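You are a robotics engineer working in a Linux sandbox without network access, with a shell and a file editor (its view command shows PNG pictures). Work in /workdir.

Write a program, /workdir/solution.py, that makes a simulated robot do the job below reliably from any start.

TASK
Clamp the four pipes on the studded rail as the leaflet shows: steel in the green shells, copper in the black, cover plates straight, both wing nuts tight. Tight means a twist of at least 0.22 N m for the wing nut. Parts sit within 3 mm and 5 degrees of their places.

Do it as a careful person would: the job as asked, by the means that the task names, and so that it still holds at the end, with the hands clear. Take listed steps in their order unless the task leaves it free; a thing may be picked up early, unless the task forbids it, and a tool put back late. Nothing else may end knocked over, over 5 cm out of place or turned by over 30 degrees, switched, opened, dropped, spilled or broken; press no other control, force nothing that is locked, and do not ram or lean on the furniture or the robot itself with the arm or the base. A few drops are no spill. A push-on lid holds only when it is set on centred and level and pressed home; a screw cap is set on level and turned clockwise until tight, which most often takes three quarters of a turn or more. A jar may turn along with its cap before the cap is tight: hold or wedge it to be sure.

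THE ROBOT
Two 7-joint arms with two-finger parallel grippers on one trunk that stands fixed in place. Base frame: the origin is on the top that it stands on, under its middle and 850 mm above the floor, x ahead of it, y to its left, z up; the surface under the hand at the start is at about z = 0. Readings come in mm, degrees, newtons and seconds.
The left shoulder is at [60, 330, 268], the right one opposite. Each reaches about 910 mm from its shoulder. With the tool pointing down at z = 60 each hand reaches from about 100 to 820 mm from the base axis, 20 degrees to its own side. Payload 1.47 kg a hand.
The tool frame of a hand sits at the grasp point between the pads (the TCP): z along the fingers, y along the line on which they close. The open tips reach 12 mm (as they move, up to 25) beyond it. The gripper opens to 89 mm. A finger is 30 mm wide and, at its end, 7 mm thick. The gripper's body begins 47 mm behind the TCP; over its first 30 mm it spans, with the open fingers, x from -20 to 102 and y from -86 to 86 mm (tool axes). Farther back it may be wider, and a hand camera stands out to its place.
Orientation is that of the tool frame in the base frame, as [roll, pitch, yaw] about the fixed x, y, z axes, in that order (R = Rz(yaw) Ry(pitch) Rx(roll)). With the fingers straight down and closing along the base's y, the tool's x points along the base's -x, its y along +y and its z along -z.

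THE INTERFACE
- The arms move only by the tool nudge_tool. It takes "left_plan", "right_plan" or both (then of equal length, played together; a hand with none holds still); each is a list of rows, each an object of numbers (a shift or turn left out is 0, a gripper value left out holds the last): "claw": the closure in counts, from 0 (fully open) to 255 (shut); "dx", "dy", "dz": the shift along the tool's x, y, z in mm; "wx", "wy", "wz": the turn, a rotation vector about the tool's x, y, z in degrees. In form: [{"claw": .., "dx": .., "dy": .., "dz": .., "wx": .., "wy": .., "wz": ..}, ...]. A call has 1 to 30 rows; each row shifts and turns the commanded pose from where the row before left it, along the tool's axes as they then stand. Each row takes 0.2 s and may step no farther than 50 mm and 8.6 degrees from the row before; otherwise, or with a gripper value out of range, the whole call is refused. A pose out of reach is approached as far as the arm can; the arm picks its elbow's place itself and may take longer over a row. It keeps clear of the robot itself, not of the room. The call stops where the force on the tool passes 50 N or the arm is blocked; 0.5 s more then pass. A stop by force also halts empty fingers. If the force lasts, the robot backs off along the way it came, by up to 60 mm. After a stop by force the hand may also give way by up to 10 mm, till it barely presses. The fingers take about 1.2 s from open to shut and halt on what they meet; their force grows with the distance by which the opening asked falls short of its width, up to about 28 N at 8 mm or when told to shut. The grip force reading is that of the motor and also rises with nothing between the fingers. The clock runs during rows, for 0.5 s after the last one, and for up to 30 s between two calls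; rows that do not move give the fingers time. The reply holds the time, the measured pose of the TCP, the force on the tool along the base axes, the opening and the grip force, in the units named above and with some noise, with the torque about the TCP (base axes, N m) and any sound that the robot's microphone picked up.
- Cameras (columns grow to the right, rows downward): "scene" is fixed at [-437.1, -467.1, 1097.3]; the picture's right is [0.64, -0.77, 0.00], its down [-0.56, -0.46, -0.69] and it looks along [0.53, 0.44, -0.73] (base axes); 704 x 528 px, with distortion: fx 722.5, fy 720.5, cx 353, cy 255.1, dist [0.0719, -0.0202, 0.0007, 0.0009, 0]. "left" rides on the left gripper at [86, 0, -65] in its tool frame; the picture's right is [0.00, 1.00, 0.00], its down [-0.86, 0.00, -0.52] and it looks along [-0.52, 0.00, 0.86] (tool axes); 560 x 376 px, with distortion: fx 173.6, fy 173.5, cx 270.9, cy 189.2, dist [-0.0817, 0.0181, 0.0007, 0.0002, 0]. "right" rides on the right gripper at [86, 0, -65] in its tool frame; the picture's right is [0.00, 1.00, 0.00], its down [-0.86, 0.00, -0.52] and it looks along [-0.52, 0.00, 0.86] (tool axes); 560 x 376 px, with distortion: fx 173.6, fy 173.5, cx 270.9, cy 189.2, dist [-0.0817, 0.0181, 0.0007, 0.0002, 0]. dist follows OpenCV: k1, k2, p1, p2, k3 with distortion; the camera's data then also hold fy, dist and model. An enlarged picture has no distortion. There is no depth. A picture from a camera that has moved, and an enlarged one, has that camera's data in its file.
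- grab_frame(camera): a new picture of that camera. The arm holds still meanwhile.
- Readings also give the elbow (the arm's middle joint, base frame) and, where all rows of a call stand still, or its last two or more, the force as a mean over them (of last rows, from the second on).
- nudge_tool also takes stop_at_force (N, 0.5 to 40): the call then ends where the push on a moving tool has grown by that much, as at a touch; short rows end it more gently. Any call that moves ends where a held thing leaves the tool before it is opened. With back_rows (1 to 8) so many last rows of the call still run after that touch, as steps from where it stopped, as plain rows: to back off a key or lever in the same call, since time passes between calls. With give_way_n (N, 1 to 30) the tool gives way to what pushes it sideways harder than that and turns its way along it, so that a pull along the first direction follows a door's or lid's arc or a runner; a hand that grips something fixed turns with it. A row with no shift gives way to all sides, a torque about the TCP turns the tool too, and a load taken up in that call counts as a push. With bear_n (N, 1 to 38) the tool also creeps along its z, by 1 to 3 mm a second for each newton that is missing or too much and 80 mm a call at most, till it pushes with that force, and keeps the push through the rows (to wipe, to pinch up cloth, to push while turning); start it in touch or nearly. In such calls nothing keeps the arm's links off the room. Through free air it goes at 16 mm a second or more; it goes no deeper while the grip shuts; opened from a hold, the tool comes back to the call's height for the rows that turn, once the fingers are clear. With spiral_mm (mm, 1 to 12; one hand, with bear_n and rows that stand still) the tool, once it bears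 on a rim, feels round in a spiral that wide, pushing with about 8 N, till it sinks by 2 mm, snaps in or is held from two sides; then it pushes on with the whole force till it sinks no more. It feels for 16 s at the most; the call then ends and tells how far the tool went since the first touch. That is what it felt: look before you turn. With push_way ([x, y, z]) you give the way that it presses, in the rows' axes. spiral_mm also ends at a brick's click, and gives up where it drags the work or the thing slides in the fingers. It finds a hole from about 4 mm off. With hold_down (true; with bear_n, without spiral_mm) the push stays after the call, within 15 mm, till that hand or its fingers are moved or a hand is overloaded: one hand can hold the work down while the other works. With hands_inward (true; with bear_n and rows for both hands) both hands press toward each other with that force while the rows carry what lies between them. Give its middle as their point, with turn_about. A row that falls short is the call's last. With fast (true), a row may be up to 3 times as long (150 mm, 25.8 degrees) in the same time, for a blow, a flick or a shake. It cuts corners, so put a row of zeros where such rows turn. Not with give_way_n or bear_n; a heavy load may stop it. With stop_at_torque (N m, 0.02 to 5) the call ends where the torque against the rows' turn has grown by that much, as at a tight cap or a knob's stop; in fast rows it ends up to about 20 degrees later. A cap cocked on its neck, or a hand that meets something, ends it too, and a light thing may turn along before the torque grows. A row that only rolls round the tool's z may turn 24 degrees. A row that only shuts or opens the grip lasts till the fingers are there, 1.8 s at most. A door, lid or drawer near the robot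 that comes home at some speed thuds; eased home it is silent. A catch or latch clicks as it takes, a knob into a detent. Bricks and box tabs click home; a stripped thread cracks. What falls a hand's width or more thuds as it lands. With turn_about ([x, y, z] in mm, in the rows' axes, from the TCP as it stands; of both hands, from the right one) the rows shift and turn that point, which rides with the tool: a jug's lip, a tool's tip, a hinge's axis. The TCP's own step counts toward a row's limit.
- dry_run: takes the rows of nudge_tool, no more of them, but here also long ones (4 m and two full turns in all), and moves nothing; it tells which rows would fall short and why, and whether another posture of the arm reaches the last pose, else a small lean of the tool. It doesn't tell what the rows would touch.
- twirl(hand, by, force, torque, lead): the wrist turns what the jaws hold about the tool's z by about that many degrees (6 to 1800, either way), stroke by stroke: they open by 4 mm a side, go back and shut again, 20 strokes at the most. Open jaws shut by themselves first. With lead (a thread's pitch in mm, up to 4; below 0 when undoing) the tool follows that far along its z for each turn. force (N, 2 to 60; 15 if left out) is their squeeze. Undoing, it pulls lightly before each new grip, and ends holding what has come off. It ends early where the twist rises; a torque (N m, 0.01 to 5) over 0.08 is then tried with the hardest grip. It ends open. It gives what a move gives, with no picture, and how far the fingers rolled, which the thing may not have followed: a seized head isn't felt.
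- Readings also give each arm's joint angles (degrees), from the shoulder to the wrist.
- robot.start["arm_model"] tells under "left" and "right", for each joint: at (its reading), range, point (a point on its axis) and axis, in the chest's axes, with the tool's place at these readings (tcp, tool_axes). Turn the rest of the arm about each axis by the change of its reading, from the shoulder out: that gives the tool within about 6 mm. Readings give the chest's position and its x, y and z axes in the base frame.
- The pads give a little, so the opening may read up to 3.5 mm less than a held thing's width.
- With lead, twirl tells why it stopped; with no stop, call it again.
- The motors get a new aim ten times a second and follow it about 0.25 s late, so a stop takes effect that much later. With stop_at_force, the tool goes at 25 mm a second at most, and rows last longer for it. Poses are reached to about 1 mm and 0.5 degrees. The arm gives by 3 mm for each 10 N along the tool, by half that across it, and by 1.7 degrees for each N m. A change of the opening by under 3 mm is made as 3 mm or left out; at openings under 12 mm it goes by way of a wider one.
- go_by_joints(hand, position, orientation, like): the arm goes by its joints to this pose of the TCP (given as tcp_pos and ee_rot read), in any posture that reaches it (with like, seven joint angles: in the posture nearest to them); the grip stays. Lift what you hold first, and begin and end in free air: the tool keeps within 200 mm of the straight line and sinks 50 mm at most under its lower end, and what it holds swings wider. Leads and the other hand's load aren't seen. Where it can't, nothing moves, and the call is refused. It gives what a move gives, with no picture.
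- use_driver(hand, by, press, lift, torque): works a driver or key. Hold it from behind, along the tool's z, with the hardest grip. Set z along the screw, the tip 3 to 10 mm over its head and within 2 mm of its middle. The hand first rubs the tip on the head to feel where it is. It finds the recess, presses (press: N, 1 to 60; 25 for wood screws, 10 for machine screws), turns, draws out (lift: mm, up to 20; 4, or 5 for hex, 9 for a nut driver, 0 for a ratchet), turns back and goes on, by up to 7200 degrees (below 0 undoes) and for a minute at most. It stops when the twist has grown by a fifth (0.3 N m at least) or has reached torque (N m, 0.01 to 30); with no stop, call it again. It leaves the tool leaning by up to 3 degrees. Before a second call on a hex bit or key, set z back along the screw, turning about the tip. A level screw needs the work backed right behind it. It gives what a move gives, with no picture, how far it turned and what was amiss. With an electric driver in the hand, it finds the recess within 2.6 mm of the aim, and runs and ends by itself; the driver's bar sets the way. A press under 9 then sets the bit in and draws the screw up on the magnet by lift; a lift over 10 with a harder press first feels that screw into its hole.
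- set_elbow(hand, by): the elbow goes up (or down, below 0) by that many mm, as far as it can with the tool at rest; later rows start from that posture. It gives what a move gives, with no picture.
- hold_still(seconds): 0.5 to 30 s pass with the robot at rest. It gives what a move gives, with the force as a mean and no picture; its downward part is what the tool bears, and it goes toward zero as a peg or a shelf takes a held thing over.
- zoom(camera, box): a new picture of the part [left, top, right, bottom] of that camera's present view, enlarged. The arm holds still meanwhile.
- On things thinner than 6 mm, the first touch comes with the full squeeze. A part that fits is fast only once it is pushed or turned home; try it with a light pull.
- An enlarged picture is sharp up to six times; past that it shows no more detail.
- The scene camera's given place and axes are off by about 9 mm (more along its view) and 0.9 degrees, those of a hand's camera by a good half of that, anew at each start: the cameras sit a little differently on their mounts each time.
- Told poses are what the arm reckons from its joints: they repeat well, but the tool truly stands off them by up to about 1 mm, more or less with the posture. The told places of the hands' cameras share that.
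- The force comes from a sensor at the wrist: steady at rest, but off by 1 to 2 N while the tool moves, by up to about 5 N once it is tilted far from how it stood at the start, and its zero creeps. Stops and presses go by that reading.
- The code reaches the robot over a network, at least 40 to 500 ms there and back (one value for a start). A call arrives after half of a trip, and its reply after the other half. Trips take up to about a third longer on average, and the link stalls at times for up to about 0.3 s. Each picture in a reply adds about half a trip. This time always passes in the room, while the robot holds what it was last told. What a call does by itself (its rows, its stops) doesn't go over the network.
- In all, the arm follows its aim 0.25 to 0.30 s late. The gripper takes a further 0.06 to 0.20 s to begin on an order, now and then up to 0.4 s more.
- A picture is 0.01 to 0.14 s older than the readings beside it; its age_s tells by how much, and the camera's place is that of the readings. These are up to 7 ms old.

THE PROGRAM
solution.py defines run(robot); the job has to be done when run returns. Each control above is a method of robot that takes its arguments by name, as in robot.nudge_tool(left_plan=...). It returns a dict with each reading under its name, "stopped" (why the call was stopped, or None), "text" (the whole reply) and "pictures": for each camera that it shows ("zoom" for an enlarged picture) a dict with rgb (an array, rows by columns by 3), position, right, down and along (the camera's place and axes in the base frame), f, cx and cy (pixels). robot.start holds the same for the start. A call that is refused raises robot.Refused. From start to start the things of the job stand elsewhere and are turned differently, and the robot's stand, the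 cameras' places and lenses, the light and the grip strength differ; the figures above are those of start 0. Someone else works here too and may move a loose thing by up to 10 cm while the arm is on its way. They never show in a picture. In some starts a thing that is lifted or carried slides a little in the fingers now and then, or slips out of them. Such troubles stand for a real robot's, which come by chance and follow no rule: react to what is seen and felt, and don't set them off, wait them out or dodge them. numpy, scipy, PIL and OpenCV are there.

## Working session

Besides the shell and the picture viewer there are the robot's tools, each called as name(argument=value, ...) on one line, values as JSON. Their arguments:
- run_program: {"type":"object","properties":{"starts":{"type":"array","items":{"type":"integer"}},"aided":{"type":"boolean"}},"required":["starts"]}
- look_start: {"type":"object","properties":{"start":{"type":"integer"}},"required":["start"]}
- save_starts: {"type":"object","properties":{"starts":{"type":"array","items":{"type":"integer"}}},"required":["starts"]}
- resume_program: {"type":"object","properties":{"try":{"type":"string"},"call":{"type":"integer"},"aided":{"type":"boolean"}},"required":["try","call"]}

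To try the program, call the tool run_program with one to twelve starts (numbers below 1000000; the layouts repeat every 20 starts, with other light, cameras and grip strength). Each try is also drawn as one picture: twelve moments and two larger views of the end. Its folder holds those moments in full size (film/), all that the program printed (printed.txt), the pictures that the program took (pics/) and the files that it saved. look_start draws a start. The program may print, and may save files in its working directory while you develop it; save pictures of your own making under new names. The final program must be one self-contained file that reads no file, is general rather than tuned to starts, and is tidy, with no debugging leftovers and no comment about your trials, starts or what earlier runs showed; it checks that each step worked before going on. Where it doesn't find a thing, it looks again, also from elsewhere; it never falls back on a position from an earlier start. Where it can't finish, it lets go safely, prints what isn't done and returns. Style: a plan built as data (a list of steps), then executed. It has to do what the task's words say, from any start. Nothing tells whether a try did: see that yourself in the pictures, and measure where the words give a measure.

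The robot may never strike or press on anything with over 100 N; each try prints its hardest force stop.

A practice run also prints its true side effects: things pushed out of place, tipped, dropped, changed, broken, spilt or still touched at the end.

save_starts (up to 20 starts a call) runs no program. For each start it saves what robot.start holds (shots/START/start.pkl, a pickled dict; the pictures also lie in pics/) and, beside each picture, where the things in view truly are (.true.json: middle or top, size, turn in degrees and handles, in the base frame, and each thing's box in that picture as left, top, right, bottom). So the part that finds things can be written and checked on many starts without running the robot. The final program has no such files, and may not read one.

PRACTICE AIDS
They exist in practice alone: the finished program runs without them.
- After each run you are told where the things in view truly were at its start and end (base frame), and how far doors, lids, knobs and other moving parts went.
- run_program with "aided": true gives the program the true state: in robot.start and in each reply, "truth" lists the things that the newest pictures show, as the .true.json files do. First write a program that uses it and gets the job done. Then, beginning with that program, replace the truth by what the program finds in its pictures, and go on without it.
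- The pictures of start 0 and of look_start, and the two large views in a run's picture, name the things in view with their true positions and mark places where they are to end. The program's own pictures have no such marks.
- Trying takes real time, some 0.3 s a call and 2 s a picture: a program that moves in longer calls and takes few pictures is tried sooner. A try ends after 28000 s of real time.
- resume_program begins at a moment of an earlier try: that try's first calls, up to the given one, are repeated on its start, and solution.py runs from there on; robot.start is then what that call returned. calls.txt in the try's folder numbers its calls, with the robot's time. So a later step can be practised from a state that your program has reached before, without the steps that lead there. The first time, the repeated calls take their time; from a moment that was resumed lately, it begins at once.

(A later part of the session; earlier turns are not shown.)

```bash
cd /workdir && cat src/f_choose.py src/h_job.py
```

```text
# ---------------------------------------------------------------- choosing a grip

HOVER, LIFT = 65.0, 45.0        # how far the tool stands off before it takes a part, and how far it lifts it


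@dataclass
class Carry:
    """One way to take a part and put it somewhere."""
    hand: Hand
    grip: Grip
    opening: float
    goal: np.ndarray
    final: bool
    taking: np.ndarray      # the arm's postures at both ends
    setting: np.ndarray


def finger_room(solids, tools, gaps, backs=(0,)):
    """How far the gripper stays from the solids at each tool pose, at these openings and distances back."""
    balls = np.vstack([gripper_balls(gap) - (0, 0, back, 0) for gap in gaps for back in backs])
    centres = apply(tools, balls[:, :3])
    middle = centres.mean((0, 1))
    reach = np.linalg.norm(centres - middle, axis=2).max() + 50
    near = [solid for solid in solids if distance_to_boxes(middle[None], [solid])[0] < reach]
    return (distance_to_boxes(centres, near) - balls[:, 3]).min(1)


def openings(width):
    return min(width + 16, WIDE_OPEN), min(width + 8, WIDE_OPEN)


def failures(part, grip):
    """How often a grip like this one has failed on the part."""
    return sum(other.width == grip.width and apart(other.pose, grip.pose)[1] < 20 for other in part.shunned)


def usable_grips(cell, part, grips):
    """The grips that leave room round the fingers where the part lies, as (cost, grip, opening)."""
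    solids, found = cell.solids(part), []
    for width in {grip.width for grip in grips}:
        group = [grip for grip in grips if grip.width == width and (part.pose @ grip.pose)[2, 2] < -0.45]
        if not group:
            continue
        tools = part.pose @ np.array([grip.pose for grip in group])
        shut = finger_room(solids, tools, [width])
        group, tools, shut = [grip for grip, room in zip(group, shut) if room > 0.5], tools[shut > 0.5], shut[shut > 0.5]
        for extra, opening in enumerate(openings(width) if group else ()):
            rooms = np.minimum(shut, finger_room(solids, tools, [opening], (0, 20)))
            found += [(grip.cost + 0.3 * extra + 1.5 / (room + 0.5) + 1 + tool[2, 2] + 1.5 * failures(part, grip), grip, opening)
                      for grip, tool, room in zip(group, tools, rooms) if room > 0.5]
    return sorted(found, key=lambda entry: entry[0])


def way_in(tool):
    """The poses through which the tool takes a part."""
    return [tool @ shift(z=-HOVER), tool @ shift(z=-HOVER / 2), tool, shift(z=LIFT) @ tool]


def headroom(kind, pose):
    """The height above a pose from which a part is let down, or to which it is lifted."""
    return max(STUD_TIP + 12 - (pose[2, 3] - kind.shape.half[2]), LIFT) if pose[2, 3] > SEAT else LIFT


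def way_down(kind, goal, grip_pose):
    """The poses through which the tool sets a part down and leaves it; on its stud a nut is also turned."""
    tool, drop = goal @ grip_pose, headroom(kind, goal)
    turning = [tool @ turn(z=yaw) for yaw in (45, 90, 135, 185)] if kind is NUT and goal[2, 3] > SEAT else []
    return [shift(z=drop) @ tool, shift(z=drop / 2) @ tool, shift(z=1.5) @ tool, tool @ shift(z=-30), *turning]


def choose_carry(cell, part, usable, goals, final):
    """The best of the usable grips that also serves at one of the goals, or None."""
    solids, goals = cell.solids(part), np.array(goals)
    best, least, tried, trials = None, np.inf, set(), 0
    for cost, grip, opening in usable:
        if cost > least or trials > 60:
            break
        tools = goals @ grip.pose
        lean = 1 + tools[:, 2, 2]
        rooms = np.zeros(len(goals))
        steep = lean < (0.15 if final else 0.6)
        if steep.any():
            rooms[steep] = finger_room(solids, shift(z=0.8) @ tools[steep], [grip.width, openings(grip.width)[1]])
        costs = cost + 1.5 / (np.maximum(rooms, 0) + 1) + (15 if final else 1) * lean
        for hand in cell.hands:
            heading = hand.side, *np.round(grip.pose[:3, 1:3].ravel(), 1)
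            choices = [i for i in np.argsort(costs) if rooms[i] > 0.5 and costs[i] < least and (heading, i) not in tried]
            if not choices or heading in tried:
                continue
            trials += 1
            taking = hand.postures(way_in(part.pose @ grip.pose), gripper_balls(opening))
            if not taking:
                tried.add(heading)
            for i in choices[:8] if taking else ():
                tried.add((heading, i))
                setting = hand.postures(way_down(part.kind, goals[i], grip.pose), gripper_balls(grip.width), without=part)
                if not setting:
                    continue
                total = costs[i] + max(taking[0][0] + setting[0][0] - 200, 0) / 200 + 0.3 * (hand.side == 'left')
                if total < least:
                    best, least = Carry(hand, grip, opening, goals[i], final, taking[0][1], setting[0][1]), total
    return best


def free_spots(cell, part, count=3):
    """Places on the board with room all round, where a part can be put down to be taken anew."""
    grid = apply(cell.board, list(itertools.product(range(-60, 250, 15), range(-385, 385, 15), [BOARD_TOP])))
    others = [solid for solid in cell.solids(part) if solid[0][2, 3] > BOARD_TOP / 2 + 1]
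    room = np.minimum(distance_to_boxes(grid + 6 * UP, others), distance_to_boxes(grid + 70 * UP, others) - 40)
    handy = np.linalg.norm(grid[:, :2] - (380, -150), axis=1)
    merit = np.where(room > part.kind.shape.half[0] + 8, np.minimum(room, 75) - 0.12 * handy, -np.inf)
    spots = []
    while len(spots) < count and np.isfinite(merit.max()):
        spots.append(grid[np.argmax(merit)])
        merit[np.linalg.norm(grid - spots[-1], axis=1) < 70] = -np.inf
    return spots


def overturn(pose, goals):
    """By how much a part has to be tipped to stand as at one of its goals."""
    return min(angle(pose[2, :3], goal[2, :3]) for goal in goals)


def plan_carry(cell, part, goals):
    """A carry to one of the goals, or else to a free spot where the part lies better."""
    kind = part.kind
    usable = usable_grips(cell, part, kind.grips)
    if carry := choose_carry(cell, part, [entry for entry in usable if entry[1].final], goals, True):
        return carry
    upright, on_side = ([rest @ twin for rest in kind.rests for twin in kind.twins[:2]
                         if abs(rest[2, 0]) < 0.01 and abs(overturn(rest @ twin, goals) - tipped) < 1] for tipped in (0, 90))
    rocking = [[turn(x=side * tilt) @ upright[0] for side in (1, -1)] for tilt in (15, 25)]      # it falls upright from these
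    spots = free_spots(cell, part)
    for rests in (upright[:1], *rocking, on_side):
        stops = [laid(kind, shift(*spot) @ turn(z=yaw) @ rest, BOARD_TOP) for spot in spots for rest in rests for yaw in range(0, 360, 45)]
        if stops and (carry := choose_carry(cell, part, usable, stops, False)):
            return carry
    return None

# ---------------------------------------------------------------- the job

@dataclass
class Step:
    words: str
    kind: Kind
    place: np.ndarray       # in the rail's frame
    mount: object = lay_on

    def goals(self, cell):
        turns = [turn(z=yaw) for yaw in range(0, 360, 45)] if self.kind is NUT else self.kind.twins
        return [cell.rail @ self.place @ twin for twin in turns]


def choose_part(cell, step):
    """The part that is easiest to bring to a step's place, and the carry that comes next for it."""
    kind, goals = step.kind, step.goals(cell)
    if cell.count(kind) < kind.count:
        survey(cell, [kind], cell.last_seen.get(kind))
    parts = sorted((part for part in cell.parts if part.kind is kind and not part.placed),
                   key=lambda part: (part.pose[2, 3] < SEAT, round(overturn(part.pose, goals) / 45), part.pose[1, 3]))
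    for part in parts:
        if overturn(part.pose, goals) < overturn(parts[0].pose, goals) + 100 and (carry := plan_carry(cell, part, goals)):
            return part, carry
    raise Trouble(f'no {kind.name} can be taken' if parts else f'no {kind.name} is to be found')


def recover(cell):
    """Brings the hands into the clear, and what they hold back to where it came from."""
    for hand in cell.hands:
        with contextlib.suppress(Trouble):
            if hand.load:
                hand.retreat(shift(z=headroom(hand.load.kind, hand.load.pose)) @ hand.aim)
                put_down(cell, hand, hand.load_origin)
            elif finger_room(cell.solids(), hand.pose[None], [hand.gap])[0] < 10:
                hand.retreat(hand.aim @ shift(z=-LIFT))


def carry_out(cell, step, attempts=10):
    for attempt in range(attempts):
        try:
            part, carry = choose_part(cell, step)
            part.shunned.append(carry.grip)
            take(cell, part, carry)
            if not carry.final:
                put_down(cell, carry.hand, carry.goal, carry.setting)
                part.shunned.clear()
                continue
            bring(carry.hand, carry.goal, carry.setting)
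            step.mount(cell, carry, step.place)
            return
        except Trouble as trouble:
            print(f'{step.words}: {trouble}')
            recover(cell)
    raise Trouble('every attempt failed')


STUDS, FLIPPED, ALONG_RAIL = (('left', STUD_Y), ('right', -STUD_Y)), turn(x=180), turn(z=90)
PLAN = [
    *[Step(f'green shell, grooves up, on the {stud} stud', GREEN, shift(0, y, 125)) for stud, y in STUDS],
    *[Step(f'{which} steel pipe', STEEL, shift(x, 0, 134.1) @ ALONG_RAIL) for which, x in (('far', 24), ('near', -24))],
    *[Step(f'green shell, grooves down, on the {stud} stud', GREEN, shift(0, y, 143.1) @ FLIPPED) for stud, y in STUDS],
    *[Step(f'black shell, grooves up, on the {stud} stud', BLACK, shift(0, y, 159.2)) for stud, y in STUDS],
    *[Step(f'{which} copper pipe', COPPER, shift(x, 0, 166.4) @ ALONG_RAIL) for which, x in (('far', 20), ('near', -20))],
    *[Step(f'black shell, grooves down, on the {stud} stud', BLACK, shift(0, y, 173.7) @ FLIPPED) for stud, y in STUDS],
    *[Step(f'cover plate on the {stud} stud', PLATE, shift(0, y, 183.3)) for stud, y in STUDS],
    *[Step(f'wing nut tight on the {stud} stud', NUT, shift(0, y, 196.3), screw_on) for stud, y in STUDS],
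]


def run(robot):
    cell, to_do = Cell(robot), list(PLAN)
    try:
        get_ready(cell)
        while to_do:
            carry_out(cell, to_do[0])
            print(f'Done: {to_do.pop(0).words}')
    except Trouble as trouble:
        print(f'Stopped: {trouble}. Not done: {"; ".join(step.words for step in to_do)}.')
    for hand in cell.hands:
        with contextlib.suppress(Trouble):
            hand.park()
```

```bash
cd /workdir && cat src/g_handle.py
```

```text
# ---------------------------------------------------------------- taking and putting

def look_at(hand, part, margin):
    return snap(hand, apply(part.pose, part.kind.shape.corners), margin)


def nearest_twin(kind, pose, like):
    return min((pose @ twin for twin in kind.twins), key=lambda twin: apart(twin, like)[1])


def fit_on_rail(cell, view, part, pose):
    """The fit of a part near a level pose on the rail."""
    kind, solids = part.kind, [solid for other in cell.parts if other is not part for solid in other.solids()]
    if kind.cap_tint:
        return fit_pipe(view, kind, pose, solids, 20, 1.5)
    fits = [fit_part([view], kind, pose @ turn(z=yaw), solids, [2, 2, 0.01, 0.01, 0.01, 5], [3, 2, 1.2, 0.8, 0.6]) for yaw in (0, 9, -9)]
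    return max(fits, key=lambda fit: fit.evidence)


def remeasure(cell, hand, part, radius):
    """Measures a part anew from where the hand is; it is lost if it does not show within the radius."""
    kind, view = part.kind, look_at(hand, part, radius + 8)
    if part.pose[2, 3] > SEAT:
        fit = fit_on_rail(cell, view, part, part.pose)
    else:
        fit = identify(cell, [view], kind, part.pose[:3, 3], radius, part.pose, part)
    if fit.quality < kind.least:
        cell.lose(part)
        raise Trouble(f'the {kind.name} is not where it was')
    part.pose = nearest_twin(kind, fit.pose, part.pose)


def grasp(hand, part, grip):
    """Goes in along the fingers and shuts them on the part."""
    tool, opening = part.pose @ grip.pose, hand.gap
    hand.approach(tool @ shift(z=-30))
    if not hand.feel(tool, 5) or apart(hand.pose, tool)[0] < 1.5:
        hand.shut()
        if -3.7 < hand.gap - grip.width < 2 and hand.gap > 1.5:
            x, _, z, _, pitch, _ = untwist(inverse(hand.pose) @ tool)
            hand.load, hand.load_pose = part, twist([x, 0, z, 0, pitch, 0]) @ inverse(grip.pose)
            return
        hand.open(opening)
    hand.retreat(tool @ shift(z=-HOVER))
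    raise Trouble(f'the fingers did not get hold of the {part.kind.name}')


def seen_in_hand(hand):
    """The load's pose in the tool's frame, as the camera shows it."""
    part, pose = hand.load, hand.pose @ hand.load_pose
    if part.kind.cap_tint:
        return hand.load_pose
    view = snap(hand, apply(pose, part.kind.shape.corners), 12)
    fit = fit_part([view], part.kind, pose, [], [3, 0.3, 2, 0.5, 5, 1], [4, 3, 2, 1.2, 0.8, 0.6], hand.pose)
    return inverse(hand.pose) @ fit.pose


def take(cell, part, carry):
    hand, grip, planned = carry.hand, carry.grip, part.pose
    hand.open(carry.opening)
    hand.travel(way_in(planned @ grip.pose), carry.taking)
    remeasure(cell, hand, part, 12)
    if max(apart(planned, part.pose)) > 9 or finger_room(cell.solids(part), (part.pose @ grip.pose)[None], [hand.gap, grip.width])[0] < -0.5:
        raise Trouble(f'the {part.kind.name} needs another grip')
    grasp(hand, part, grip)
    hand.load_origin, hand.load_seen = part.pose, seen_in_hand(hand)
    hand.retreat(shift(z=headroom(part.kind, part.pose)) @ hand.aim)


def bring(hand, goal, like):
    """Carries the load to above a goal, and allows for its sliding in the fingers on the way."""
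    kind = hand.load.kind
    hand.travel(way_down(kind, goal, inverse(hand.load_pose)), like)
    seen = seen_in_hand(hand)
    distance, degrees = apart(hand.load_seen, seen)
    if distance > 1 or degrees > 1.5:
        hand.load_pose, hand.load_seen = seen @ inverse(hand.load_seen) @ hand.load_pose, seen


def lower(hand, goal, start=12.0):
    """Lets the load down to a goal until it touches."""
    tool = goal @ inverse(hand.load_pose)
    hand.approach(shift(z=start) @ tool)
    hand.feel(shift(z=-2.5) @ tool, 3, 2)


def release(hand):
    """Opens a little, and draws back to where the camera sees the part."""
    rise, start = headroom(hand.load.kind, hand.load.pose), hand.aim
    hand.open(openings(hand.gap)[1])
    if start[2, 2] > -0.99:
        hand.retreat(start @ shift(z=-30))
    hand.retreat(shift(z=start[2, 3] + rise - hand.aim[2, 3]) @ hand.aim)


def put_down(cell, hand, goal, like=PARKED):
    """Sets the load on the bench."""
    part = hand.load
    bring(hand, goal, like)
    lower(hand, goal)
    release(hand)
    part.pose = goal
    remeasure(cell, hand, part, 20)


# ---------------------------------------------------------------- mounting

def above(hand, goal):
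    """How high the load is above its goal."""
    return (hand.pose @ hand.load_pose)[2, 3] - goal[2, 3]


def sink(hand, goal, distance):
    """Lets the load sink by about so far, or to its goal, giving way to whatever guides it."""
    hand.press(4, [{}] * min(30, 5 + int(min(distance, above(hand, goal)) / 1.5)), give_way_n=1.5)


def feed_over_stud(hand, goal):
    """Finds the stud with the hole of the load and lets the load down it; tells whether it had to search."""
    rim = STUD_TIP - goal[2, 3] + hand.load.kind.shape.half[2]
    hand.glide(shift(z=rim + 4) @ goal @ inverse(hand.load_pose))
    sink(hand, goal, 12)
    if on_rim := above(hand, goal) > rim - 4:
        hand.press(5, [{}] * 2, spiral_mm=4)
    for _ in range(3):
        if 2.5 < above(hand, goal) < rim - 4:
            sink(hand, goal, rim)
    return on_rim


def measure_mounted(cell, hand, part, place):
    """The poses of a part and of its place on the rail, as one view shows both."""
    points = apply(part.pose, part.kind.shape.corners)
    if part.kind.cap_tint:
        points = np.vstack([part.pose[:3, 3], points[(points - part.pose[:3, 3]) @ hand.pose[:3, 0] > 0]])
    view = snap(hand, points, 25)
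    rail = fit_rail(cell, [view], cell.rail, [2, 2, 0.01, 0.01, 0.01, 1], [4, 3, 2, 1.2, 0.8, 0.6]).pose
    fit = fit_on_rail(cell, view, part, rail @ inverse(cell.rail) @ part.pose)
    if fit.quality < 0.6 * part.kind.least:
        cell.lose(part)
        raise Trouble(f'the {part.kind.name} does not show in its place')
    return fit.pose, nearest_twin(part.kind, rail @ place, fit.pose), rail


def make_sure(cell, hand, part, grip, place):
    """Checks that a part sits in its place, and sets it right if it does not."""
    for _ in range(4):
        part.pose, goal, rail = measure_mounted(cell, hand, part, place)
        distance, degrees = apart(part.pose, goal)
        if distance < 2 and degrees < 2.5:
            part.pose, part.placed = cell.rail @ place, True
            distance, degrees = apart(rail, cell.rail)
            if distance > 2.5 or degrees > 1.2:
                find_rail(cell)
            return
        grasp(hand, part, grip)
        hand.glide(shift(z=1.5) @ hand.aim)
        lower(hand, goal, 1.5)
        release(hand)
    raise Trouble(f'the {part.kind.name} does not stay in its place')


def lay_on(cell, carry, place):
    """Mounts the shell, pipe or plate that is held."""
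    hand, goal = carry.hand, carry.goal
    part = hand.load
    if part.kind.cap_tint:
        hand.approach(shift(z=12) @ goal @ inverse(hand.load_pose))
        sink(hand, goal, 12)
    else:
        feed_over_stud(hand, goal)
    if not -3 < above(hand, goal) < 5:
        raise Trouble(f'the {part.kind.name} did not come to its seat')
    release(hand)
    part.pose = goal
    make_sure(cell, hand, part, carry.grip, place)


def screw_on(cell, carry, place):
    raise Trouble('no screwing yet')
```

```bash
cd /workdir && cat src/e1_view.py src/e2_fit.py
```

```text
# ---------------------------------------------------------------- pictures

CAMERA = shift(86, 0, -65) @ turn(y=-31.24) @ turn(z=90)      # the hand camera in the tool's frame, as built
BINS = 8                # the directions into which edges are sorted


def blur(image, sigma):
    return cv2.GaussianBlur(image, (0, 0), sigma)


def sample(image, pixels):
    flat = pixels.reshape(1, -1, 2) if pixels.ndim == 2 else pixels
    values = cv2.remap(image, flat.astype(np.float32), None, cv2.INTER_LINEAR, borderMode=cv2.BORDER_REPLICATE)
    return values[0] if pixels.ndim == 2 else values


class View:
    """An enlarged picture from a hand's camera."""

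    def __init__(self, picture, hand):
        self.hand, self.tool, self.gap = hand, hand.pose, hand.gap
        self.rgb, self.focal, self.centre = picture['rgb'], picture['f'], np.array([picture['cx'], picture['cy']])
        self.size = np.array(self.rgb.shape[1::-1])
        self.smooth = blur(self.rgb.astype(np.float32), 1.0)
        self.tone = np.log(self.smooth + 30)
        self.cache = {}
        self.robot = self.fingers() + hand.cell.robot_solids()

    @property
    def camera(self):
        return self.tool @ self.hand.camera

    def pixels(self, points):
        """Where points of the camera's frame show."""
        return points[..., :2] / np.maximum(points[..., 2:], 1.0) * self.focal + self.centre

    def where(self, points):
        """Where points of the base frame show."""
        return self.pixels(apply(inverse(self.camera), points))

    def shows(self, pixels, border=2):
        return ((pixels > border) & (pixels < self.size - 1 - border)).all(-1)

    def point(self, pixel, height):
        """The point at this height that shows at a pixel."""
        ray = self.camera[:3, :3] @ np.r_[(pixel - self.centre) / self.focal, 1]
        return self.camera[:3, 3] + ray * (height - self.camera[2, 3]) / ray[2]

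    def scale(self, point):
        """Pixels for each mm at a point of the base frame."""
        return self.focal / max(apply(inverse(self.camera), point)[2], 1.0)

    def likeness(self, colour):
        """How much each pixel looks like a colour, from 0 to 1."""
        if colour not in self.cache:
            self.cache[colour] = colour_likeness(self.smooth, colour)
        return self.cache[colour]

    def edges(self):
        """For each direction, how clearly a sharp edge runs across it at each pixel, from 0 to 1."""
        if 'edges' not in self.cache:
            across, down = (cv2.Sobel(self.tone, cv2.CV_32F, *order) / 8 for order in ((1, 0), (0, 1)))
            xx, xy, yy = (blur((a * b).sum(2), 0.7) for a, b in ((across, across), (across, down), (down, down)))
            grain = np.sqrt(np.percentile(xx + yy, 30))
            maps = []
            for heading in np.arange(BINS) * np.pi / BINS:
                c, s = np.cos(heading), np.sin(heading)
                power = np.maximum(xx * c * c + 2 * xy * c * s + yy * s * s, 0).astype(np.float32)
                ridge = np.maximum(np.sqrt(power) - 0.8 * blur(np.sqrt(power), 3.5) - grain, 0)
                maps.append(np.minimum(ridge / 0.025, 1) * (power / (xx + yy + 1e-9)) ** 2)
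            self.cache['edges'] = np.array(maps, np.float32)
        return self.cache['edges']

    def fingers(self):
        """The fingers as solids."""
        y, z = self.gap / 2, finger_reach(self.gap)
        pieces = [((-16.5, y, -40), (16.5, y + 7, z)), ((-7, y, -40), (7, y + 14, z - 8)), ((-20, y - 2, -60), (22, y + 30, z - 36))]
        return [box(np.multiply(low, (1, side, 1)), np.multiply(high, (1, side, 1)), self.tool) for low, high in pieces for side in (1, -1)]


def colour_likeness(rgb, colour):
    red, green, blue = np.moveaxis(rgb, -1, 0) + 8
    light = rgb.mean(-1) + 8
    warmth = (red - blue) / (red + blue)
    if colour == 'green':
        likeness = ((green - np.maximum(red, blue)) / green - 0.06) / 0.12
    elif colour == 'black':
        likeness = np.minimum((0.75 - light / np.percentile(light, 70)) / 0.2, (0.24 - np.abs(warmth)) / 0.08)
        likeness = np.minimum(likeness, 1 - colour_likeness(rgb, 'green'))
    elif colour == 'brass':
        likeness = np.minimum((warmth - 0.1) / 0.1, (green / red - 0.6) / 0.1)
    elif colour == 'copper':
        likeness = np.minimum((warmth - 0.1) / 0.1, (0.75 - green / red) / 0.1)
    elif colour == 'wood':
        likeness = (warmth - 0.15) / 0.15
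    else:
        likeness = np.minimum((0.22 - np.abs(warmth)) / 0.1, 1 - colour_likeness(rgb, 'green'))
    return np.clip(likeness, 0, 1).astype(np.float32)


def hidden_by(solids, eye, points):
    """Which points one of the solids hides from the eye."""
    hidden = np.zeros(len(points), bool)
    for pose, half in solids:
        back = inverse(pose)
        start = apply(back, eye)
        ways = apply(back, points) - start + 1e-9
        first, second = (-half - start) / ways, (half - start) / ways
        enter, leave = np.minimum(first, second).max(1), np.maximum(first, second).min(1)
        hidden |= (enter < leave) & (leave > 0) & (enter < 1 - 1.5 / np.linalg.norm(ways, axis=1))
    return hidden


def in_the_way(views, solids, point, radius):
    """The solids that may hide something within a radius of a point."""
    return [(pose, half) for pose, half in solids
            if any(hidden_by([(pose, half + radius)], view.camera[:3, 3], point[None])[0] for view in views)]


def snap(hand, points, margin):
    """A view that holds these points of the base frame, with a margin round them."""
    lens = hand.cell.robot.start['pictures'][hand.side]
    size = np.array(lens['rgb'].shape[1::-1], float)
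    local = apply(inverse(hand.pose @ hand.camera), np.reshape(points, (-1, 3)))
    local = (local[:, None] + margin * np.array([(1, 0, 0), (-1, 0, 0), (0, 1, 0), (0, -1, 0)])).reshape(-1, 3)
    local[:, :2] = np.clip(local[:, :2] / np.maximum(local[:, 2:], 1), -1.7, 1.7)
    local[:, 2] = 1
    matrix = np.array([[lens['f'], 0, lens['cx']], [0, lens['fy'], lens['cy']], [0, 0, 1]])
    raw = cv2.projectPoints(local, np.zeros(3), np.zeros(3), matrix, np.array(lens['dist'], float))[0][:, 0]
    half = size / 2 * np.clip((np.ptp(raw, axis=0) / size).max(), 1 / 6, 0.9)
    middle = np.clip((raw.min(0) + raw.max(0)) / 2, half, size - half)
    frame = np.round(np.r_[middle - half, middle + half]).astype(int).tolist()
    return View(hand.cell.call('zoom', camera=hand.side, box=frame)['pictures']['zoom'], hand)


def sight_poses(hand, point, distance, slants, unlike, solids):
    """Tool poses from which the camera sees a point freely, with their costs, the nearest first."""
    options = []
    for yaw, bearing, slant in itertools.product(range(0, 360, 30), (0, 45, -45, 90, -90), slants):
        way = apply(turn(z=yaw + bearing) @ turn(y=-slant), UP)
        tool = turn(z=yaw) @ DOWN
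        tool[:3, 3] = point + distance * way - apply(tool, hand.camera[:3, 3])
        if unlike is None or angle(way, unlike - point) > 28:
            options.append((sum(apart(hand.pose, tool)) + 3 * (slant - slants[0]) ** 2 / 10 + abs(bearing), tool, way))
    costs, tools, ways = map(np.array, zip(*options))
    reaches = np.arange(45, distance, 15.0)
    hidden = np.maximum(30 * (1 - reaches / distance) - distance_to_boxes(point + reaches[:, None] * ways[:, None], solids), 0).max(1)
    costs += 30 * hidden
    free = finger_room(solids, tools, [hand.gap]) > 25
    return [(costs[i], tools[i]) for i in np.argsort(costs) if free[i]]


def go_to_see(cell, point, distance, slants, unlike=None, without=None):
    """Takes a camera to a clear sight of a point, from another side than `unlike`; returns its hand, or None."""
    for hand in cell.hands[::-1] if point[1] > 300 else cell.hands:
        for _, tool in sight_poses(hand, point, distance, slants, unlike, cell.solids(without))[:25]:
            if postures := hand.postures([tool], hand.body(), margin=24):
                with contextlib.suppress(Trouble):
                    hand.travel([tool], postures[0][1])
                    return hand
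    return None

# ---------------------------------------------------------------- fitting shapes to pictures

class Outline:
    """The edges of a shape that show in a view, when it has a pose (local) in the camera's frame."""

    def __init__(self, view, shape, local, solids=(), every=1):
        rays = unit(inverse(local)[:3, 3] - shape.points)
        first, second = (rays * shape.first).sum(1), (rays * shape.second).sum(1)
        chosen = np.flatnonzero((first * second < 0) | (shape.sharp & (first > 0) & (second > 0)))[::every]
        points, rays, ways = shape.points[chosen], rays[chosen], shape.ways[chosen]
        bulge, outward = unit(shape.first[chosen] + shape.second[chosen]), np.cross(ways, rays)
        weights = np.linalg.norm(outward, axis=1) * shape.spacing * every
        outward = unit(outward) * np.where((outward * bulge).sum(1) < 0, -1, 1)[:, None]
        march = rays[:, None] * np.geomspace(0.7, 2 * shape.half.max(), 14)[:, None]
        rim = (first * second < 0)[chosen] & ~shape.holds((points + 0.8 * outward)[:, None] - march).any(1)
        seen = apply(local, points)
        pixels = view.pixels(seen)
        along, out = (view.pixels(apply(local, points + 0.2 * way)) - pixels for way in (ways, outward))
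        normals = unit(along[:, ::-1] * (1, -1))
        normals *= np.where((normals * out).sum(1) < 0, -1, 1)[:, None]
        keep = ~shape.holds((points + 0.5 * bulge)[:, None] + march).any(1)
        self.length = weights[keep].sum()
        if solids:
            keep &= view.shows(pixels) & ~hidden_by(solids, view.camera[:3, 3], apply(view.camera, seen))
        self.view, self.points, self.pixels, self.normals = view, points[keep], pixels[keep], normals[keep]
        self.rim, self.weights, self.scales = rim[keep], weights[keep], view.focal / np.maximum(seen[keep, 2], 1)
        self.bins = np.round(np.arctan2(*self.normals.T[::-1]) * BINS / np.pi).astype(int) % BINS

    def contrast(self, colour, pixels, steps):
        """The likeness to a colour a step inside and a step outside the edge."""
        likeness = self.view.likeness(colour)
        return sample(likeness, pixels - steps), sample(likeness, pixels + steps)

    def matches(self, colour, reach):
        """For each point, the pixel within reach that is likeliest its edge, and how much that counts."""
        span = np.maximum(reach * self.scales, 2.0)
        steps = span[:, None] * np.linspace(-1, 1, int(np.clip(4 * span.max(), 9, 61)) | 1)
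        line = self.pixels[:, None] + steps[..., None] * self.normals[:, None]
        across, along = self.normals[:, None], self.normals[:, None, ::-1] * (1, -1)
        slope = sum(sample(self.view.tone, line + 0.7 * across + k * along) - sample(self.view.tone, line - 0.7 * across + k * along)
                    for k in (-1.5, 0, 1.5))
        strength = np.linalg.norm(slope, axis=2) / 4.2
        merit = np.sqrt(np.minimum(strength, 0.15)) * np.exp(-0.7 * (steps / span[:, None]) ** 2)
        if colour:
            inner, outer = self.contrast(colour, line, across * np.maximum(0.8 * self.scales, 2)[:, None, None])
            merit *= np.where(self.rim[:, None], 0.4 + 0.3 * inner + np.maximum(inner - outer, 0), 1)
        peaks = (strength[:, 1:-1] > strength[:, :-2]) & (strength[:, 1:-1] >= strength[:, 2:])
        rows, best = np.arange(len(steps)), np.argmax(merit[:, 1:-1] * peaks, 1) + 1
        before, peak, after = (strength[rows, best + k] for k in (-1, 0, 1))
        fine = np.clip(0.5 * (before - after) / np.minimum(before - 2 * peak + after, -1e-9), -0.5, 0.5)
        offsets = steps[rows, best] + fine * (steps[:, 1] - steps[:, 0])
        weights = self.weights * peaks.any(1) * np.clip((peak - 0.008) / 0.04, 0, 1)
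        return self.pixels + offsets[:, None] * self.normals, weights

    def evidence(self, colour):
        """How many mm of edge speak for the shape being there, less those that speak against it."""
        if not len(self.points):
            return 0.0
        steps = np.maximum(0.6 * self.scales, 1.0)[:, None, None] * np.linspace(-1, 1, 5)[:, None]
        line = np.clip(np.round(self.pixels[:, None] + steps * self.normals[:, None]), 0, self.view.size - 1).astype(int)
        merit = self.view.edges()[self.bins[:, None], line[..., 1], line[..., 0]].max(1) - 0.35
        if colour:
            inner, outer = self.contrast(colour, self.pixels, self.normals * np.maximum(1.2 * self.scales, 2)[:, None])
            merit += self.rim * (inner - 0.4 * outer - 0.6)
        return float(merit @ self.weights)


def adjust(sights, spread, reaches):
    """The parameters with which the shapes fit their views best.

    A sight is (view, shape, colour, solids, place); place turns the parameters into the shape's
    pose in the camera's frame. The spread tells how far from zero each parameter is likely to be.
    """
    spread = np.array(spread, float)
    values = np.zeros(len(spread))
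    for reach in reaches:
        slopes, misfits, weights = [], [], []
        for view, shape, colour, solids, place in sights:
            outline = Outline(view, shape, place(values), solids, every=1 + (reach > 2))
            if not len(outline.points):
                continue
            targets, weight = outline.matches(colour, reach)
            trials = np.array([place(values + step) for step in np.vstack([0 * values, 0.01 * np.diag(spread)])])
            across = ((view.pixels(apply(trials, outline.points)) - targets) * outline.normals).sum(2) / outline.scales
            slopes.append((across[1:] - across[0]).T / 0.01)
            misfits.append(across[0])
            weights.append(weight)
        if not slopes:
            break
        slopes, misfits, weights = np.vstack(slopes), np.concatenate(misfits), np.concatenate(weights)
        step, tolerance = np.zeros(len(spread)), max(reach / 3.5, 0.25)
        for _ in range(6):
            trust = weights / (1 + ((misfits + slopes @ step) / tolerance) ** 2) / tolerance ** 2 / 10
            step = -np.linalg.solve((slopes.T * trust) @ slopes + np.eye(len(spread)), (slopes.T * trust) @ misfits + values / spread)
        values = values + step * spread
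    return values


def nudged(pose, six, axes=np.eye(4)):
    """A pose shifted along, and turned about its own middle round, the given axes."""
    frame = axes.copy()
    frame[:3, 3] = pose[:3, 3]
    return frame @ twist(six) @ inverse(frame) @ pose


def refine(views, shape, colour, pose, spread, reaches, solids=(), axes=np.eye(4)):
    """The pose near the given one that fits the views best."""
    sights = [(view, shape, colour, [*solids, *view.fingers()], lambda six, back=inverse(view.camera): back @ nudged(pose, six, axes))
              for view in views]
    return nudged(pose, adjust(sights, spread, reaches), axes)


def judge(views, shape, colour, pose, solids=()):
    """The evidence for a pose, for each mm of edge that ought to show, and in all."""
    outlines = [Outline(view, shape, inverse(view.camera) @ pose, [*solids, *view.fingers()]) for view in views]
    evidence = sum(outline.evidence(colour) for outline in outlines)
    return evidence / (sum(max(outline.weights.sum(), 0.5 * outline.length) for outline in outlines) + 1), evidence


class Scanner:
    """A coarse map of a view, for sliding outlines over it."""

    def __init__(self, view, colour, scale, cell):
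        self.view, self.shrink, self.cell = view, min(1.0, 1 / (scale * cell)), max(cell, 1 / scale)
        wide = np.ones((int(1.2 * cell * scale) * 2 + 1,) * 2, np.uint8)
        maps = [blur(cv2.dilate(edges, wide), 0.7 * cell * scale) - 0.4 for edges in view.edges()]
        maps += [view.likeness(colour) - 0.7, 0.1 - 0.4 * view.likeness(colour)] if colour else [0 * maps[0]] * 2
        self.maps = np.array([cv2.resize(layer, None, fx=self.shrink, fy=self.shrink, interpolation=cv2.INTER_AREA) for layer in maps])
        self.windows = {}

    def slide(self, outline, radius):
        """The best merit of an outline within a radius (mm) of where it is, and the shift in pixels that has it."""
        reach = int(radius / self.cell) + 1
        if reach not in self.windows:
            padded = np.pad(self.maps, [(0, 0)] + [(2 * reach + 1,) * 2] * 2, constant_values=-0.03)
            self.windows[reach] = np.lib.stride_tricks.sliding_window_view(padded, (2 * reach + 1,) * 2, (1, 2))
        windows, rim = self.windows[reach], outline.rim
        steps = outline.normals[rim] * 1.8 * self.cell * outline.scales[rim, None]
        pixels = np.vstack([outline.pixels, outline.pixels[rim] - steps, outline.pixels[rim] + steps])
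        layers = np.r_[outline.bins, np.repeat([BINS, BINS + 1], rim.sum())]
        weights = np.r_[outline.weights, outline.weights[rim], outline.weights[rim]].astype(np.float32)
        cells = np.clip(np.round((pixels + 0.5) * self.shrink - 0.5).astype(int) + reach + 1, 0, np.array(windows.shape[2:0:-1]) - 1)
        merits = np.tensordot(weights, windows[layers, cells[:, 1], cells[:, 0]], 1)
        row, column = np.unravel_index(np.argmax(merits), merits.shape)
        return float(merits[row, column]), np.array([column - reach, row - reach]) / self.shrink

    def place(self, shape, pose, radius, every=3):
        """The best merit of a shape when it is slid level from a pose, and the pose that has it."""
        view = self.view
        merit, pixels = self.slide(Outline(view, shape, inverse(view.camera) @ pose, every=every), radius)
        return merit, shift(*view.point(view.where(pose[:3, 3]) + pixels, pose[2, 3]) - pose[:3, 3]) @ pose
```

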